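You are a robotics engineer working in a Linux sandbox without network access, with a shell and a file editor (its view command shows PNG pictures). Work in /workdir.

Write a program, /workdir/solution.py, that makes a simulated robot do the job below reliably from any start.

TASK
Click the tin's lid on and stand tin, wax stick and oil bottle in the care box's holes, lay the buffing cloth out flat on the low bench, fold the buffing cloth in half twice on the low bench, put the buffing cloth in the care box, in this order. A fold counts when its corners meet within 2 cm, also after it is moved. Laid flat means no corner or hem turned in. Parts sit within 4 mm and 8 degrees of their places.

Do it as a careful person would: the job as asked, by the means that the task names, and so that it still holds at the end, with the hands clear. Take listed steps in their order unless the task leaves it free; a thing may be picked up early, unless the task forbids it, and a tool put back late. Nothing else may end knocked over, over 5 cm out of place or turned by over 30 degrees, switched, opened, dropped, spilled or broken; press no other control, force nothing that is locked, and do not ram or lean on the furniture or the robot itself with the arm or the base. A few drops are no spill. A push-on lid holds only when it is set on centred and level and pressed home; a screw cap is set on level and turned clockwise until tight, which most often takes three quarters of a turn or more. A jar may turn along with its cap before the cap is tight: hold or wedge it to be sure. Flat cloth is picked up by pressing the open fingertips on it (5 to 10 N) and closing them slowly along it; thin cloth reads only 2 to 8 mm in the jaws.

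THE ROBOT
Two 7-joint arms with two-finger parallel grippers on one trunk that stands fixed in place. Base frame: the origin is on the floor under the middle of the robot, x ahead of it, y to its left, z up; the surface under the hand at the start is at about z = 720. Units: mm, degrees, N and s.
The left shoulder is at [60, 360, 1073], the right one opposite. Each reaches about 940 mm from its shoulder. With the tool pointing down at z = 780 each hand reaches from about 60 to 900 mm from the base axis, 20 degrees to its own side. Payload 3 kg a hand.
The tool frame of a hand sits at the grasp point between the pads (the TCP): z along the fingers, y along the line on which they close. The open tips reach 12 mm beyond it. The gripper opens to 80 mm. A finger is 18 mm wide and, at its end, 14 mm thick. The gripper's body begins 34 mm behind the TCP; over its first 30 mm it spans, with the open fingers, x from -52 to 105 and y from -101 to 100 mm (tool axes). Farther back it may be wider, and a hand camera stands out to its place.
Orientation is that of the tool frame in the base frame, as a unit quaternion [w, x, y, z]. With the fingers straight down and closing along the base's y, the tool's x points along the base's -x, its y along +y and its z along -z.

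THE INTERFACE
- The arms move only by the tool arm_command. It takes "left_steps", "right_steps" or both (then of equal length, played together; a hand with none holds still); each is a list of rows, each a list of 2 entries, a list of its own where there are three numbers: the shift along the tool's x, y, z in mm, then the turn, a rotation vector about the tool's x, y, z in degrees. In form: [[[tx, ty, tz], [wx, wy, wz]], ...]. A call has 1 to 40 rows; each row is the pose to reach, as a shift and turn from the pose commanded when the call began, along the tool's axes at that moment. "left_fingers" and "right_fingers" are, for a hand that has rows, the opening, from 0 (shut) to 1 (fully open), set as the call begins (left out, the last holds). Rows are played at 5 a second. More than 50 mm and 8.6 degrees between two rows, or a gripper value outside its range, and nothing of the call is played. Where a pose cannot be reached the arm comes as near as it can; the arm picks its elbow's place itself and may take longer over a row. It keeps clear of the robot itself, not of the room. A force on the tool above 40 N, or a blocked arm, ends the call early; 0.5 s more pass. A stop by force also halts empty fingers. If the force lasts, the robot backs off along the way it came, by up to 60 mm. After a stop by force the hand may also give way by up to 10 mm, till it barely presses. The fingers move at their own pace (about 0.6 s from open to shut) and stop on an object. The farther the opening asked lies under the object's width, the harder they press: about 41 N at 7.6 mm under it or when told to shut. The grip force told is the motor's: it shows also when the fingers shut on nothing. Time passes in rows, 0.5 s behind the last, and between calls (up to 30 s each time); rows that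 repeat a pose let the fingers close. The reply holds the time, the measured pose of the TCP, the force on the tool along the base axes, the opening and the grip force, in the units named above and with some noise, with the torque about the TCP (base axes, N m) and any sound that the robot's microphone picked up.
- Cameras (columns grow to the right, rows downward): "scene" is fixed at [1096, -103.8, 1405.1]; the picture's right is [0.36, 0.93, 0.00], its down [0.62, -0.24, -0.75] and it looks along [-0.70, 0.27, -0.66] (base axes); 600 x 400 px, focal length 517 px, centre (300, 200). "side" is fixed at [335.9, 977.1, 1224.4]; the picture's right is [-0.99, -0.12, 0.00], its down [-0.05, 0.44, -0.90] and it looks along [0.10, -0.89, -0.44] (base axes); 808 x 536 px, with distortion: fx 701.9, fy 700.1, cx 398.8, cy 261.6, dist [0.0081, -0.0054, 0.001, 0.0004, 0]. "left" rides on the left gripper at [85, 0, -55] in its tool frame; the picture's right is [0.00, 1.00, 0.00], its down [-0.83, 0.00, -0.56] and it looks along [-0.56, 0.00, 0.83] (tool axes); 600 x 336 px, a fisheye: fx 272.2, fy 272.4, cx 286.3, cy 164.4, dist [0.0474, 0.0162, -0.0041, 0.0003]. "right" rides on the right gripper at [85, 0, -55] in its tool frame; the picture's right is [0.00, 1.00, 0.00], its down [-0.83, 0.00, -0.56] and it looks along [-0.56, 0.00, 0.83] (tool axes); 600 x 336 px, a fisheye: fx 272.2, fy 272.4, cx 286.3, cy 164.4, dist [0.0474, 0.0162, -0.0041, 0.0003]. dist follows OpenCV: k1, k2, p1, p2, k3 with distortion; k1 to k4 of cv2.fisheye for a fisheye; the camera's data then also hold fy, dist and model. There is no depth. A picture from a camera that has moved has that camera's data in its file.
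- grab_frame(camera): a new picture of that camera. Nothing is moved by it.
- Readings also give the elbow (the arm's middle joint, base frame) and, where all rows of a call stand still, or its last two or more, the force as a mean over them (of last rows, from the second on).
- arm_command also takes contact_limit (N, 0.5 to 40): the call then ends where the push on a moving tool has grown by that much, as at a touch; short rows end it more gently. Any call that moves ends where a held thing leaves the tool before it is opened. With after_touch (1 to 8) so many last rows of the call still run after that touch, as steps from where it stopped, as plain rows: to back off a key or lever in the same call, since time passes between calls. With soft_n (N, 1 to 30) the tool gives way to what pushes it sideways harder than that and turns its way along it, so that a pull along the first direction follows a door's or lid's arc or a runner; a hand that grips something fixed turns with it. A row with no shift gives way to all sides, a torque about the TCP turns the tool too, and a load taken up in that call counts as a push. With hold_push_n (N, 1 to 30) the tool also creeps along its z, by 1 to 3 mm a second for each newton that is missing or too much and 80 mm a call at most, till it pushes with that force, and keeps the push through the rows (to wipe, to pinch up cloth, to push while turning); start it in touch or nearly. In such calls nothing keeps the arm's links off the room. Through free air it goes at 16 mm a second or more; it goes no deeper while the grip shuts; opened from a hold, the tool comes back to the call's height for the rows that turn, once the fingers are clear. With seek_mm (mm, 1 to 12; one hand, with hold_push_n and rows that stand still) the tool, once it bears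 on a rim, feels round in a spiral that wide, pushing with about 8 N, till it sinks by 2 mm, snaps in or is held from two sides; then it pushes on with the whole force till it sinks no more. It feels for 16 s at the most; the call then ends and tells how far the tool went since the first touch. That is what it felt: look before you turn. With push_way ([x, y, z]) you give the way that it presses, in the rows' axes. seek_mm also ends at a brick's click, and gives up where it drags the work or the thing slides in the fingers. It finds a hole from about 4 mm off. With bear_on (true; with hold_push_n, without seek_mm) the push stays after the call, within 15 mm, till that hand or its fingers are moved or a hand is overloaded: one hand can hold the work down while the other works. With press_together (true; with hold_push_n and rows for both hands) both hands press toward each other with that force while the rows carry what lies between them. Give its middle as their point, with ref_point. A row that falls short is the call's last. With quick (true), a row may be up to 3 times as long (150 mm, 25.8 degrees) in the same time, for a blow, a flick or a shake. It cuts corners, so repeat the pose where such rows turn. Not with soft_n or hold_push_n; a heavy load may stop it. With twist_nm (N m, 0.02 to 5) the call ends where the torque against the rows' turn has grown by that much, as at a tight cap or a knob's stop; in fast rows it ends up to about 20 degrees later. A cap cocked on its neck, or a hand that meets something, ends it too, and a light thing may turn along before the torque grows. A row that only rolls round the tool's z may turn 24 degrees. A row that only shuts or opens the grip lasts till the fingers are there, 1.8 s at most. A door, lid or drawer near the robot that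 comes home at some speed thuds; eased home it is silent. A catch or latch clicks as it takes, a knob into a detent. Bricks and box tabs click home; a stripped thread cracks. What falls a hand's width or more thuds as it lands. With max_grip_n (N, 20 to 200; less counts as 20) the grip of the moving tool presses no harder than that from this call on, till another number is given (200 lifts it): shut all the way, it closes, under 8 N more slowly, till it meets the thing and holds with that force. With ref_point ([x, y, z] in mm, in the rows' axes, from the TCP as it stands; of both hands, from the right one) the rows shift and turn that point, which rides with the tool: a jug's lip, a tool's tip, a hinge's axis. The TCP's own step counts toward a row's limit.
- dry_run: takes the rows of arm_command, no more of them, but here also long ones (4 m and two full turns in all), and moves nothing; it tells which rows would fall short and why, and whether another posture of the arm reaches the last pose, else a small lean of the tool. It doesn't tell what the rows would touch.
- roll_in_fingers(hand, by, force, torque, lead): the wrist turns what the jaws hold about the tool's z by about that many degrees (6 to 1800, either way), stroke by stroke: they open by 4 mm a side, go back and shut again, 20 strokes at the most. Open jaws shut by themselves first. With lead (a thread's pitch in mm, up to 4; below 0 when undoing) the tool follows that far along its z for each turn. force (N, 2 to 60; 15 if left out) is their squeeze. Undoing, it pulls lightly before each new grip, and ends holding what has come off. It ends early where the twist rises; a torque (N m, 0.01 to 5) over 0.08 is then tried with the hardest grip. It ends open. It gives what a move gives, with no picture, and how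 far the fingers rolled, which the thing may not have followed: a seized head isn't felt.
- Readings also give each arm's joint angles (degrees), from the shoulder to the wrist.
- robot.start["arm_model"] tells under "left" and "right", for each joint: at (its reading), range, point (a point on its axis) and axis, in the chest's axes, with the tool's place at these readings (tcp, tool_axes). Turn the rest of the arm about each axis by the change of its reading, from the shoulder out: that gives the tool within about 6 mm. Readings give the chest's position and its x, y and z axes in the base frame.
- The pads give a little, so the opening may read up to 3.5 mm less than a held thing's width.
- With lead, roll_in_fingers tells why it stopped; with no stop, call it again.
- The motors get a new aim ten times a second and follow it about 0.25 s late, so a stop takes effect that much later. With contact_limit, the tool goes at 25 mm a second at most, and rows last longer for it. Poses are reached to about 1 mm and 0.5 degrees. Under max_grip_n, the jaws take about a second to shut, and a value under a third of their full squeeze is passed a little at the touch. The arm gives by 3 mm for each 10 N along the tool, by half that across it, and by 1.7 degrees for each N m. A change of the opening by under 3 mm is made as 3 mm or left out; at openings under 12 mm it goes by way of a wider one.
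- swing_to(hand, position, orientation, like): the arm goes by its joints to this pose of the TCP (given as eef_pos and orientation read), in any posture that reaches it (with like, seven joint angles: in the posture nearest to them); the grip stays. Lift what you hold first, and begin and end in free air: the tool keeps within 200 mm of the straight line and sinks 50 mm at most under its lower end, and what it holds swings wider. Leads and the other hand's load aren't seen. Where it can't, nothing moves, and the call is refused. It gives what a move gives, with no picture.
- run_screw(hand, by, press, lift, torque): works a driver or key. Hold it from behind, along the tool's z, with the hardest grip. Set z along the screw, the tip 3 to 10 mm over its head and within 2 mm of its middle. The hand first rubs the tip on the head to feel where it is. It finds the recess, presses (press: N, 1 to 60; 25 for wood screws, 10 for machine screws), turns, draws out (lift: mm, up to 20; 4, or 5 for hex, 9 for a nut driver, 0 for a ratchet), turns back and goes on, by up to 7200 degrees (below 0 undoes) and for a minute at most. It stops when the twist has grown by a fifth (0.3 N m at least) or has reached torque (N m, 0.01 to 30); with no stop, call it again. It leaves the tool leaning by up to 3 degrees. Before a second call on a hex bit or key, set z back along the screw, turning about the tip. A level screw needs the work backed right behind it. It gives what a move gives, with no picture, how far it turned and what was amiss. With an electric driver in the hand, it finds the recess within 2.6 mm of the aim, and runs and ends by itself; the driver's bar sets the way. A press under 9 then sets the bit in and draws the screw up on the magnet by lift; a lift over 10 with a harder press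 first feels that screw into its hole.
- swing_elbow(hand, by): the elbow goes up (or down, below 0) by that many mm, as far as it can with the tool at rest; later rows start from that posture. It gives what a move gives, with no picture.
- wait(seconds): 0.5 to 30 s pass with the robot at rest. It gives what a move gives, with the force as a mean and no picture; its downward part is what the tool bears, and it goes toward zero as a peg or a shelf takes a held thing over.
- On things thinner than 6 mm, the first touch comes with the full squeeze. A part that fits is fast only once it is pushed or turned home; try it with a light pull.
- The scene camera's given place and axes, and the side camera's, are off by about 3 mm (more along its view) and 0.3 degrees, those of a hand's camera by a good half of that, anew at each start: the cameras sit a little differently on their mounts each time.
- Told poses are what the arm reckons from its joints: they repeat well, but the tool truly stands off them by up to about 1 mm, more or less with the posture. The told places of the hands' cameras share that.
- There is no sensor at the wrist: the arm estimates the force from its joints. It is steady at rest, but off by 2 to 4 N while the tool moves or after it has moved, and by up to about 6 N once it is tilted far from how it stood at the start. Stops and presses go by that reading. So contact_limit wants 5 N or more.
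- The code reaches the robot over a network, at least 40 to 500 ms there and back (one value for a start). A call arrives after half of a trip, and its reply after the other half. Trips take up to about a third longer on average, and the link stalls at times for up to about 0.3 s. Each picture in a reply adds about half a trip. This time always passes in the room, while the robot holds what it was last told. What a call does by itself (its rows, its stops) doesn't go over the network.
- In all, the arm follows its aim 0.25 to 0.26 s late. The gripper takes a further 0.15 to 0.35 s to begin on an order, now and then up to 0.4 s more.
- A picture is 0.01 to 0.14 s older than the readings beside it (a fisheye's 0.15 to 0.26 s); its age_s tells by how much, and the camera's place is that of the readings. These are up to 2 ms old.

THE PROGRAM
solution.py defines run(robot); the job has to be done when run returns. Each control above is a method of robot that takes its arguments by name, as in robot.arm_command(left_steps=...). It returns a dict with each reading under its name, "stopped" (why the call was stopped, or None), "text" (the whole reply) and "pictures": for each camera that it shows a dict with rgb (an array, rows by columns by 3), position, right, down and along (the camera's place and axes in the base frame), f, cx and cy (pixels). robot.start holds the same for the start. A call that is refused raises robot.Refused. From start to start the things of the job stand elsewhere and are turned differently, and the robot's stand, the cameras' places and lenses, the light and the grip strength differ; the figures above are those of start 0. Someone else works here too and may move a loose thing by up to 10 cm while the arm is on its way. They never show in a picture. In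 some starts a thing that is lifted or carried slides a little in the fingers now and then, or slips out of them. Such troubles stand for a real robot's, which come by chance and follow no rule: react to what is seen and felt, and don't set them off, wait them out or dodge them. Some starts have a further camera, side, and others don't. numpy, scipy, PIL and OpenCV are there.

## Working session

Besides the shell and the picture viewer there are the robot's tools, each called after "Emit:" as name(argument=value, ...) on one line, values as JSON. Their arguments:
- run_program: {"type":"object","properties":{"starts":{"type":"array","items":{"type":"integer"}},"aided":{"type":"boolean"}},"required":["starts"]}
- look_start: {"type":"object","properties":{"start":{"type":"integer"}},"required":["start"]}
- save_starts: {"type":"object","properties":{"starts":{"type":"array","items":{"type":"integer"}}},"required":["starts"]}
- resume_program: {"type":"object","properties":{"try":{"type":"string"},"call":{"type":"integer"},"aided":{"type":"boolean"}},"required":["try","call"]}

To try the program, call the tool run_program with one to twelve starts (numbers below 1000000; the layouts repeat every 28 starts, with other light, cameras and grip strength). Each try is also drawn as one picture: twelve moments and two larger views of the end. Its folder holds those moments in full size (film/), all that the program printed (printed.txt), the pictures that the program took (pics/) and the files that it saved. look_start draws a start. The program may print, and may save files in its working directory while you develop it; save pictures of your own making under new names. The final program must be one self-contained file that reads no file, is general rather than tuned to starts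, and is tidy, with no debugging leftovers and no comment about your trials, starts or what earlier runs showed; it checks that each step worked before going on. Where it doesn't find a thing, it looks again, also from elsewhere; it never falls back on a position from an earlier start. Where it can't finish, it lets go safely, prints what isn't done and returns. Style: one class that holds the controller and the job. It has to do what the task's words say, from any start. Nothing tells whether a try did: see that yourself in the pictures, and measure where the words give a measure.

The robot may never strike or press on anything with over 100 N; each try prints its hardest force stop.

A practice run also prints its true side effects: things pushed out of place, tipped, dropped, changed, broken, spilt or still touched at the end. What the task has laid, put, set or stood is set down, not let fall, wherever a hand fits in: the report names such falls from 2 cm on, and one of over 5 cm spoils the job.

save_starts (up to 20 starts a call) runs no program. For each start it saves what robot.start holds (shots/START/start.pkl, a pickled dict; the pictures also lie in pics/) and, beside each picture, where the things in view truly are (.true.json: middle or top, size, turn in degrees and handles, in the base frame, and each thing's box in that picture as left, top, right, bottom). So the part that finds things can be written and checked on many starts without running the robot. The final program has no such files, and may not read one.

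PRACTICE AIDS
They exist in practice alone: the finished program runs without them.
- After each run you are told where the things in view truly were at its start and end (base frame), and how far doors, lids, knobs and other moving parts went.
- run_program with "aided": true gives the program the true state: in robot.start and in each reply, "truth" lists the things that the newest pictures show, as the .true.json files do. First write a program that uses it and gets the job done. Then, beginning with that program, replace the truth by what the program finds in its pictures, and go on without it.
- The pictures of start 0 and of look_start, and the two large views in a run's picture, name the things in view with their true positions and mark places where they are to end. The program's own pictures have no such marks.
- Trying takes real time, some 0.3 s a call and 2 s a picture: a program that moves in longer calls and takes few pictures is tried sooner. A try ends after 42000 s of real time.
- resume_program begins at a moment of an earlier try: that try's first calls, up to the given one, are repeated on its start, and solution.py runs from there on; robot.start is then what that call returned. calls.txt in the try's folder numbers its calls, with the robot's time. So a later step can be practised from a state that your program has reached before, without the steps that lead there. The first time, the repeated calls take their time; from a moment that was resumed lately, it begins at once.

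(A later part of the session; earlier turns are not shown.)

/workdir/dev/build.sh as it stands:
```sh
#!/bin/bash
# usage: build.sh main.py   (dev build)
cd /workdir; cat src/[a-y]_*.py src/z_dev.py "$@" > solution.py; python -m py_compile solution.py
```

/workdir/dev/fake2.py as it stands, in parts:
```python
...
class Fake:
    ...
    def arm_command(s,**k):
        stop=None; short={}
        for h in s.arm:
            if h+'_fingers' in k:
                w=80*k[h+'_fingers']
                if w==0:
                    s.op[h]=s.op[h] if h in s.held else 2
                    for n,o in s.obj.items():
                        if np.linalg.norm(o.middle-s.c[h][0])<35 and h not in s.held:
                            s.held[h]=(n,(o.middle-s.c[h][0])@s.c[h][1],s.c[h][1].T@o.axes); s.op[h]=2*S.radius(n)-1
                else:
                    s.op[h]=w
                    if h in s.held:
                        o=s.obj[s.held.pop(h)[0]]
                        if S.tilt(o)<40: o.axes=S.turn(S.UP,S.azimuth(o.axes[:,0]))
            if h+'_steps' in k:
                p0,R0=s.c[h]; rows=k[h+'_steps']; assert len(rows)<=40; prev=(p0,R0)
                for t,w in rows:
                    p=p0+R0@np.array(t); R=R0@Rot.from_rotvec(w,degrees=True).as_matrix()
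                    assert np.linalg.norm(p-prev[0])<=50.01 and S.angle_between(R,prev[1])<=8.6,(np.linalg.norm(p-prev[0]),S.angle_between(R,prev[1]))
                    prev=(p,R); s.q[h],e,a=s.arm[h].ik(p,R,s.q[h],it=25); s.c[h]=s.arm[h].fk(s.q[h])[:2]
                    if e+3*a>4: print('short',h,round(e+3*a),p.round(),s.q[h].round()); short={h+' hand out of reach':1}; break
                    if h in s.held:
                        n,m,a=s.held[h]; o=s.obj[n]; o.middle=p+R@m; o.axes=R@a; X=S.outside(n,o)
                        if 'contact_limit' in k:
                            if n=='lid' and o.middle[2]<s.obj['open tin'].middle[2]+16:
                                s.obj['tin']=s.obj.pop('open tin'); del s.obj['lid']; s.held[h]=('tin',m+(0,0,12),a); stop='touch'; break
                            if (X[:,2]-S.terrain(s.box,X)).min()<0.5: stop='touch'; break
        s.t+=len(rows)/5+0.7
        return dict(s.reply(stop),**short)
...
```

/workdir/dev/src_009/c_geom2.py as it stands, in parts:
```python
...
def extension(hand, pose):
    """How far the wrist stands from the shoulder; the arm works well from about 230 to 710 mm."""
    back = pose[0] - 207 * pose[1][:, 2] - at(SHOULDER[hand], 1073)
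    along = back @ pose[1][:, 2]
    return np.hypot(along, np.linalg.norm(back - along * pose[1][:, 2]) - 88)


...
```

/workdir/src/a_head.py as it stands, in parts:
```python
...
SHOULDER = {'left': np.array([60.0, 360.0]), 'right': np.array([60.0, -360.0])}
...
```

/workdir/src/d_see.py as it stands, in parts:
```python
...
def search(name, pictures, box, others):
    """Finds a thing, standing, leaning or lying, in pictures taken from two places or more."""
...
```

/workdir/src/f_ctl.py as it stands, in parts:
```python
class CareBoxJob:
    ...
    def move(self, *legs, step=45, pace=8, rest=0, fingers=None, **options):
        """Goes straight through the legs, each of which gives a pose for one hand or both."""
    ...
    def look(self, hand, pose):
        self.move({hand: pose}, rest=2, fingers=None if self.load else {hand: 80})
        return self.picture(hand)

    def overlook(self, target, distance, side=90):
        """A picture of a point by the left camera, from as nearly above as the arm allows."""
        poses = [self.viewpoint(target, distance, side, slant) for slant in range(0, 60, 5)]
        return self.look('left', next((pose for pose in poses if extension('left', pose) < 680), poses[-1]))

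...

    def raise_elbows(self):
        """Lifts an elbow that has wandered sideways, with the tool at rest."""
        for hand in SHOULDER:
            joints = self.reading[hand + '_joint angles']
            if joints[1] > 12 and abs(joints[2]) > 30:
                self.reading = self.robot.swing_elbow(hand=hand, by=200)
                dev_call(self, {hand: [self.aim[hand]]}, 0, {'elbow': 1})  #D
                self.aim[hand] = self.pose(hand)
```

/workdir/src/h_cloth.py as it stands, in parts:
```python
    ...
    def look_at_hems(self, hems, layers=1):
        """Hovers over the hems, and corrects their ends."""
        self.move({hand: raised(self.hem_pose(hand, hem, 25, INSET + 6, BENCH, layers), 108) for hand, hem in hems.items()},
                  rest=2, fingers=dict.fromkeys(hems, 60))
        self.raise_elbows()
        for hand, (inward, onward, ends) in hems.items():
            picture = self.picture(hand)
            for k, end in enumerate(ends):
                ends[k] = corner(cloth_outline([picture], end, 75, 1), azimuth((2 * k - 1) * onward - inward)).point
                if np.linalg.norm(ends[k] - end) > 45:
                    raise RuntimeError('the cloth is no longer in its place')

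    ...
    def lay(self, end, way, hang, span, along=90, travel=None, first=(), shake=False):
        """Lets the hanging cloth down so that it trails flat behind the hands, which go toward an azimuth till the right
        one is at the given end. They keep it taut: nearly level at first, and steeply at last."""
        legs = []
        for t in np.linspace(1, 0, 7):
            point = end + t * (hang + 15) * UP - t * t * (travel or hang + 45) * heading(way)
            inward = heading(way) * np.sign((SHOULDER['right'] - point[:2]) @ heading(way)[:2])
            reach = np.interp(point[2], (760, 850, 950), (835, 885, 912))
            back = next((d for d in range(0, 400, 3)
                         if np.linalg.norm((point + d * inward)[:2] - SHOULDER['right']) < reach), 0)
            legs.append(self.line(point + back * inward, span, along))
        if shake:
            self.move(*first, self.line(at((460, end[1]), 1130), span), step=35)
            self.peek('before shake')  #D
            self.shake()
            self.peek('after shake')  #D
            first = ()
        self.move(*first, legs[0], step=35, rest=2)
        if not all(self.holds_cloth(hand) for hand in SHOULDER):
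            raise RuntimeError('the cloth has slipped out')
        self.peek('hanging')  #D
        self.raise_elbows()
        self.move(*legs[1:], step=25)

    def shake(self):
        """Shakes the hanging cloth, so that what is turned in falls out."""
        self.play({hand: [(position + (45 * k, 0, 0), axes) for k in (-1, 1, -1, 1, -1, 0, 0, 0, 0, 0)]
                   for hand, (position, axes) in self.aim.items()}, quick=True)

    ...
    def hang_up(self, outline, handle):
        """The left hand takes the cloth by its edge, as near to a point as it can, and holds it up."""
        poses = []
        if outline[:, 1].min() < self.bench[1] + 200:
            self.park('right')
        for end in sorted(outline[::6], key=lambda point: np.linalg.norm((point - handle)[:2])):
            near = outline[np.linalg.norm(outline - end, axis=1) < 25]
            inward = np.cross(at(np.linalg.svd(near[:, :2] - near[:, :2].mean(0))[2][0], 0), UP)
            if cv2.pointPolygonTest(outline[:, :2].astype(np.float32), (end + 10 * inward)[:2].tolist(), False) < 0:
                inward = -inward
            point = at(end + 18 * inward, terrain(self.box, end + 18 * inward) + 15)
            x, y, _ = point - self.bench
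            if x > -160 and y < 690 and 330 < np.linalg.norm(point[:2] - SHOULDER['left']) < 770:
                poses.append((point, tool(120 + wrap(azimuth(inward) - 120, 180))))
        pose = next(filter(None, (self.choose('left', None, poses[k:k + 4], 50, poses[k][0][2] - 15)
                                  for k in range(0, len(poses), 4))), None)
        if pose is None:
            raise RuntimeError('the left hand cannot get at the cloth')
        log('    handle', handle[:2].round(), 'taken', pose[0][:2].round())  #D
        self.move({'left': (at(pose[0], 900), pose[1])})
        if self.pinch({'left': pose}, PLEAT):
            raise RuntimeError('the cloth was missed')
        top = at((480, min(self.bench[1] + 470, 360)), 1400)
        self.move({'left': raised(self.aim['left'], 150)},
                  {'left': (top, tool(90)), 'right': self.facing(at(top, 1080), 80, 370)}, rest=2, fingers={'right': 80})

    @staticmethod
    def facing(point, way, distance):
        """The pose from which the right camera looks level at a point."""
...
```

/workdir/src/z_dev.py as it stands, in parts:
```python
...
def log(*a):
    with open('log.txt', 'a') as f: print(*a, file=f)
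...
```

```bash
cd /workdir; sed -i 's/assert np.linalg.norm(p-prev\[0\])<=50.01 and/assert np.linalg.norm(p-prev[0])<=(150 if k.get("quick") else 50.01) and/' dev/fake2.py
sed -i 's/self.line(at((460, end\[1\]), 1130), span)/self.line(at((min(self.farthest(850), 540), end[1]), 1110), span)/' src/h_cloth.py; dev/build.sh dev/c4.py
for n in 0 2 3 5 8 9 11 17 6; do V=$((n|1)) python dev/fake3.py $n 2>&1 | cut -c1-220 | head -8; done; grep -h "hold_p" dev/tmp/log{5,11,0,2}.txt | grep " l t" | grep -E "n=(6|4) " | sed -e 's/.*at \[/[/' -e 's/err.*J/J/' -e 's/{.*//' | cut -c1-90 | paste - - | head -20
```

```text
  #104 r t=198.4 rt=2 n=10 quick at [ 583.  224. 1109.] err [42.7 -2.3 -1.2] 0.6 F [0. 0. 0.] op 2 J [53, 55, -14, 30, 12, 91, -44]  {'heard': 'snap', 'right hand out of reach': 1}
ERROR an arm fell short
--
  #143 r t=283.4 rt=3 n=10 quick at [ 583.  224. 1109.] err [42.7 -2.3 -1.2] 0.6 F [0. 0. 0.] op 2 J [53, 55, -14, 30, 12, 91, -44]  {'heard': 'snap', 'right hand out of reach': 1}
ERROR an arm fell short
--
  #181 r t=366.4 rt=4 n=10 quick at [ 583.  224. 1109.] err [42.7 -2.3 -1.2] 0.6 F [0. 0. 0.] op 2 J [53, 55, -14, 30, 12, 91, -44]  {'heard': 'snap', 'right hand out of reach': 1}
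ERROR an arm fell short
  #111 r t=216.2 rt=3 n=10 quick at [ 582.  323. 1109.] err [42.  -3.1 -1.3] 0.5 F [0. 0. 0.] op 2 J [56, 58, -10, 31, 11, 67, -40]  {'heard': 'snap', 'right hand out of reach': 1}
ERROR an arm fell short
--
  #149 r t=297.7 rt=3 n=10 quick at [ 582.  323. 1109.] err [42.  -3.1 -1.3] 0.5 F [0. 0. 0.] op 2 J [56, 58, -12, 31, 13, 67, -40]  {'heard': 'snap', 'right hand out of reach': 1}
ERROR an arm fell short
--
  #186 r t=377.2 rt=4 n=10 quick at [ 582.  323. 1109.] err [42.  -3.1 -1.3] 0.5 F [0. 0. 0.] op 2 J [57, 58, -13, 31, 13, 67, -40]  {'heard': 'snap', 'right hand out of reach': 1}
ERROR an arm fell short
3 [500. -30.   0.] t 472 {'stick': [10, 116, 774], 'bottle': [72, 116, 789], 'tin': [-65, 116, 760]} dry fails 0
5 [ 450. -180.    0.] t 348 {'stick': [10, 116, 774], 'bottle': [72, 116, 789], 'tin': [-66, 116, 760]} dry fails 0
8 [450. -30.   0.] t 343 {'stick': [10, 116, 774], 'bottle': [72, 116, 789], 'tin': [-65, 116, 760]} dry fails 0
  #106 r t=206.8 rt=3 n=10 quick at [ 582.  323. 1109.] err [42.  -3.1 -1.3] 0.5 F [0. 0. 0.] op 2 J [56, 58, -11, 31, 11, 67, -40]  {'heard': 'snap', 'right hand out of reach': 1}
ERROR an arm fell short
--
  #144 r t=288.9 rt=3 n=10 quick at [ 582.  323. 1109.] err [42.  -3.1 -1.3] 0.5 F [0. 0. 0.] op 2 J [56, 58, -12, 31, 13, 67, -40]  {'heard': 'snap', 'right hand out of reach': 1}
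ERROR an arm fell short
--
  #182 r t=371.5 rt=4 n=10 quick at [ 582.  323. 1109.] err [42.  -3.1 -1.3] 0.5 F [0. 0. 0.] op 2 J [56, 58, -11, 31, 11, 67, -40]  {'heard': 'snap', 'right hand out of reach': 1}
ERROR an arm fell short
11 [ 450. -130.    0.] t 377 {'stick': [10, 116, 774], 'bottle': [72, 116, 789], 'tin': [-65, 116, 760]} dry fails 0
17 [ 500. -180.    0.] t 378 {'stick': [10, 116, 774], 'bottle': [72, 116, 789], 'tin': [-65, 116, 760]} dry fails 0
6 [ 500. -130.    0.] t 365 {'stick': [10, 116, 774], 'bottle': [72, 116, 789], 'tin': [-66, 116, 760]} dry fails 0
[501. 294. 738.] J [31, 30, -16, 141, 39, 12, -8]  	[715. 326. 737.] J [133, -77, -118, 94, -77, 62, -107]  
[558. 447. 737.] J [-17, 33, 5, 132, -11, 15, -92]  	[480. 450. 737.] J [-21, 27, 5, 146, -18, 7, -88]  
[484. 449. 738.] J [-10, 30, -4, 152, -7, -16, -95]  	[607. 444. 737.] J [-139, -54, 133, 118, 65, 40, -140]  
[521. 249. 739.] J [8, 30, 3, 139, -9, 12, -70]  	[470. 270. 743.] J [-11, 27, 15, 146, -41, 10, -47]  
[ 393. -156.  767.] J [54, 39, 3, 111, -4, 30, -30]  	[501. 344. 738.] J [26, 30, -16, 142, 41, 12, -16]  
[681. 376. 737.] J [125, -73, -120, 102, -77, 58, -109]  	[558. 497. 737.] J [-22, 34, 5, 130, -10, 16, -98]  
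[451. 500. 737.] J [-27, 26, 3, 149, -17, 5, -97]  	[455. 499. 738.] J [-18, 30, -2, 154, -4, -18, -106]  
[578. 494. 737.] J [-142, -53, 132, 121, 68, 40, -148]  	[521. 299. 739.] J [3, 29, 3, 140, -7, 11, -77]  
[464. 320. 743.] J [-15, 26, 12, 148, -40, 8, -54]  	[ 393. -106.  767.] J [49, 35, 5, 120, -6, 25, -31]  
[551. 394. 738.] J [19, 34, -17, 133, 34, 17, -16]  	[642. 426. 737.] J [-14, 40, 7, 116, -10, 24, -146]  
[487. 314. 738.] J [-14, 28, 12, 144, -37, 10, -23]  	[642. 426. 737.] J [-9, 40, 2, 116, -3, 24, -152]  
[487. 314. 738.] J [-6, 28, 7, 146, -25, 8, -32]  	[642. 426. 737.] J [-24, 42, 15, 115, -24, 26, -137]  
[487. 314. 738.] J [-31, 32, 27, 142, -58, 17, -8]  	[642. 426. 737.] J [-16, 41, 9, 116, -14, 25, -144]  
[487. 314. 738.] J [-18, 29, 15, 144, -43, 11, -19]  	[642. 426. 737.] J [-10, 40, 3, 116, -5, 24, -150]  
[551. 494. 738.] J [9, 36, -19, 130, 36, 19, -28]  	[623. 526. 737.] J [-26, 41, 8, 115, -13, 25, -155]  
[488. 427. 738.] J [-27, 28, 11, 144, -34, 10, -40]  	[623. 526. 737.] J [-19, 40, 3, 116, -4, 24, -161]  
[488. 427. 738.] J [-19, 28, 6, 145, -21, 8, -51]  	[623. 526. 737.] J [-33, 42, 15, 115, -24, 26, -148]  
[488. 427. 738.] J [-42, 31, 23, 142, -53, 15, -27]  	[623. 526. 737.] J [-26, 41, 9, 115, -14, 25, -154]  
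[488. 427. 738.] J [-29, 29, 12, 144, -36, 10, -39]  	[623. 526. 737.] J [-20, 40, 3, 116, -5, 24, -160]  
```

```bash
cd /workdir; python - <<'EOF'
import re,glob,numpy as np
for h in 'lr':
    J=[]
    for f in glob.glob('runs/01[14]_*/log.txt'):
        for l in open(f):
            if re.match(r'  #\d+ %s t='%h,l): J.append(eval(re.search(r'J (\[[^\]]*\])',l).group(1)))
    J=np.array(J); print(h,len(J),J.min(0),J.max(0),np.percentile(J,[1,99],axis=0).astype(int).tolist())
EOF
sed -i 's/min(self.farthest(850), 540), end\[1\]), 1110)/np.clip(self.farthest(800), 420, 520), end[1]), 1110)/' src/h_cloth.py; dev/build.sh dev/c4.py
for n in 0 2 9 5; do V=$((n|1)) python dev/fake3.py $n 2>&1 | cut -c1-220 | head -8; done; grep -n " l t" dev/tmp/log5.txt | awk -F'J \\[' '{split($2,a,","); if (a[1]>70 && !p) {print prev; print; p=1}; prev=$0}' | cut -c1-200
```

```text
l 3863 [-135  -55  -63   25  -74  -12 -199] [ 97  79 142 168 100 120 107] [[-62, -43, -36, 57, -52, -1, -170], [53, 58, 51, 163, 44, 111, 85]]
r 2326 [-103  -28  -92   24 -164  -22 -209] [151  99 105 164 165 100  96] [[0, -22, -68, 37, -28, -8, -142], [127, 82, 32, 149, 163, 81, 69]]
  #104 r t=198.4 rt=2 n=10 quick at [ 561.  221. 1108.] err [40.9 -4.6 -2.4] 0.7 F [0. 0. 0.] op 2 J [54, 53, -14, 32, 12, 94, -44]  {'heard': 'snap', 'right hand out of reach': 1}
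ERROR an arm fell short
--
  #143 r t=283.4 rt=3 n=10 quick at [ 561.  221. 1108.] err [40.9 -4.6 -2.4] 0.7 F [0. 0. 0.] op 2 J [54, 53, -14, 32, 12, 94, -44]  {'heard': 'snap', 'right hand out of reach': 1}
ERROR an arm fell short
--
  #181 r t=366.4 rt=4 n=10 quick at [ 561.  221. 1108.] err [40.9 -4.6 -2.4] 0.7 F [0. 0. 0.] op 2 J [54, 53, -14, 32, 12, 94, -44]  {'heard': 'snap', 'right hand out of reach': 1}
ERROR an arm fell short
2 [500.  20.   0.] t 391 {'stick': [10, 116, 774], 'bottle': [72, 116, 789], 'tin': [-66, 116, 760]} dry fails 0
9 [450.  20.   0.] t 376 {'stick': [10, 116, 774], 'bottle': [72, 116, 789], 'tin': [-66, 116, 760]} dry fails 0
5 [ 450. -180.    0.] t 348 {'stick': [10, 116, 774], 'bottle': [72, 116, 789], 'tin': [-66, 116, 760]} dry fails 0
87:  #65 l t=119.4 rt=1 n=2  at [501. 294. 756.] err [ 0. -0. -0.] 0.0 F [0. 0. 0.] op 2 J [34, 27, -19, 143, 37, 14, -6]  {'heard': 'snap'}
88:  #66 l t=124.7 rt=1 n=23  at [ 480.  290. 1400.] err [0. 0. 0.] 0.0 F [0. 0. 0.] op 2 J [74, -23, -45, 83, -17, 113, -65]  {'heard': 'snap'}
```

```bash
cd /workdir; python - <<'EOF'
p='src/h_cloth.py'; s=open(p).read()
s=s.replace("for k in (-1, 1, -1, 1, -1, 0, 0, 0, 0, 0)]","for k in (-2, 0, -2, 0, -2, -1, 0, 0, 0, 0)]")
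s=s.replace('''        if shake:
            self.move(*first''','''        self.raise_elbows()
        if shake:
            self.move(*first''')
s=s.replace('''rest=2, fingers={'right': 80})

    @staticmethod''','''rest=2, fingers={'right': 80})
        self.raise_elbows()

    @staticmethod''')
open(p,'w').write(s)
p='src/f_ctl.py'; s=open(p).read()
s=s.replace("if joints[1] > 12 and abs(joints[2]) > 30:","if abs(joints[1]) > 12 and abs(joints[2]) > 30:")
open(p,'w').write(s)
EOF
dev/build.sh dev/c4.py
for n in 0 2 9 5 11 3; do V=$((n|1)) python dev/fake3.py $n 2>&1 | cut -c1-220 | head -4; done; python - <<'EOF'
import re,glob,numpy as np
for h in 'lr':
    J=[]
    for n in (0,2,9,5,11,3):
        for l in open(f'/workdir/dev/tmp/log{n}.txt'):
            if re.match(r'  #\d+ %s t='%h,l): J.append(eval(re.search(r'J (\[[^\]]*\])',l).group(1)))
    J=np.array(J); print(h,len(J),J.min(0),J.max(0))
EOF
```

```text
0 [500. -80.   0.] t 373 {'stick': [10, 116, 774], 'bottle': [72, 116, 789], 'tin': [-65, 116, 760]} dry fails 0
2 [500.  20.   0.] t 389 {'stick': [10, 116, 774], 'bottle': [72, 116, 789], 'tin': [-66, 116, 760]} dry fails 0
9 [450.  20.   0.] t 381 {'stick': [10, 116, 774], 'bottle': [72, 116, 789], 'tin': [-66, 116, 760]} dry fails 0
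5 [ 450. -180.    0.] t 357 {'stick': [10, 116, 774], 'bottle': [72, 116, 789], 'tin': [-66, 116, 760]} dry fails 0
11 [ 450. -130.    0.] t 383 {'stick': [10, 116, 774], 'bottle': [72, 116, 789], 'tin': [-65, 116, 760]} dry fails 0
3 [500. -30.   0.] t 476 {'stick': [10, 116, 774], 'bottle': [72, 116, 789], 'tin': [-65, 116, 760]} dry fails 0
l 958 [-156  -81  -49   51 -123  -25 -205] [ 90  77 141 171  91 113 105]
r 458 [   0  -27  -67   46  -28   -6 -153] [128  77  25 164 155  88  94]
```

```bash
cd /workdir; for n in 0 2 9 5 11 3; do grep " l t" dev/tmp/log$n.txt | awk -F'J \\[' '{split($2,a,","); if ((a[3]>100||a[3]<-100) && !p) {print pp; print prev; print; p=1}; pp=prev; prev=$0}' | sed -e 's/err.*J/J/' -e 's/{.*//' | cut -c1-200; done
```

```text
  #119 l t=246.9 rt=2 n=10  at [446. 453. 890.] J [-31, -7, 21, 165, 15, 8, -114]  
  #121 l t=251.9 rt=2 n=9  at [ 470.  222. 1097.] J [-38, -27, 62, 129, -9, 76, -68]  
  #122 l t=253.6 rt=2 n=5  at [ 560.  142. 1097.] J [-84, -23, 108, 104, -9, 82, -65]  
  #137 l t=278.0 rt=3 n=9  at [ 470.  272. 1097.] J [-45, -37, 61, 134, -2, 71, -80]  
  #138 l t=279.7 rt=3 n=5  at [ 560.  192. 1097.] J [-75, -26, 95, 111, -7, 78, -71]  
  #139 l t=282.8 rt=3 n=12  at [578. 488. 828.] J [-144, -33, 133, 128, 42, 36, -133]  
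  #193 l t=366.0 rt=4 n=4  at [333. 603. 808.] J [-96, 17, 36, 154, -101, 4, -51]  
  #194 l t=368.9 rt=4 n=11  at [333. 603. 890.] J [-156, 45, 97, 163, -82, 39, -79]  
  #195 l t=370.2 rt=4 n=3  at [359. 626. 950.] J [-156, 52, 106, 157, -71, 50, -85]  
```

```bash
cd /workdir; python - <<'EOF'
p='src/h_cloth.py'; s=open(p).read()
s=s.replace('''        self.raise_elbows()
        if shake:''','''        self.raise_elbows(['left'])
        if shake:''')
s=s.replace('''fingers={'right': 80})
        self.raise_elbows()
''','''fingers={'right': 80})
        self.raise_elbows(['left'])
''')
open(p,'w').write(s)
p='src/f_ctl.py'; s=open(p).read()
s=s.replace('''    def raise_elbows(self):
        """Lifts an elbow that has wandered sideways, with the tool at rest."""
        for hand in SHOULDER:''','''    def raise_elbows(self, hands=tuple(SHOULDER)):
        """Lifts an elbow that has wandered sideways, with the tool at rest."""
        for hand in hands:''')
s=s.replace('''        return self.look('left', next((pose for pose in poses if extension('left', pose) < 680), poses[-1]))''','''        picture = self.look('left', next((pose for pose in poses if extension('left', pose) < 680), poses[-1]))
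        self.raise_elbows(['left'])
        return picture''')
open(p,'w').write(s)
EOF
dev/build.sh dev/c4.py
for n in 0 2 9 5 11 3; do V=$((n|1)) python dev/fake3.py $n 2>&1 | cut -c1-220 | head -4; done;  for n in 0 2 9 5 11 3; do grep " l t" dev/tmp/log$n.txt | awk -F'J \\[' '{split($2,a,","); if ((a[3]>100||a[3]<-100) && !p) {print pp; print prev; print; p=1}; pp=prev; prev=$0}' | sed -e 's/err.*J/J/' -e 's/{.*//' | cut -c1-200; done
```

```text
0 [500. -80.   0.] t 369 {'stick': [10, 116, 774], 'bottle': [72, 116, 789], 'tin': [-65, 116, 760]} dry fails 0
2 [500.  20.   0.] t 389 {'stick': [10, 116, 774], 'bottle': [72, 116, 789], 'tin': [-66, 116, 760]} dry fails 0
9 [450.  20.   0.] t 381 {'stick': [10, 116, 774], 'bottle': [72, 116, 789], 'tin': [-66, 116, 760]} dry fails 0
5 [ 450. -180.    0.] t 350 {'stick': [10, 116, 774], 'bottle': [72, 116, 789], 'tin': [-66, 116, 760]} dry fails 0
11 [ 450. -130.    0.] t 378 {'stick': [10, 116, 774], 'bottle': [72, 116, 789], 'tin': [-65, 116, 760]} dry fails 0
3 [500. -30.   0.] t 474 {'stick': [10, 116, 774], 'bottle': [72, 116, 789], 'tin': [-65, 116, 760]} dry fails 0
```

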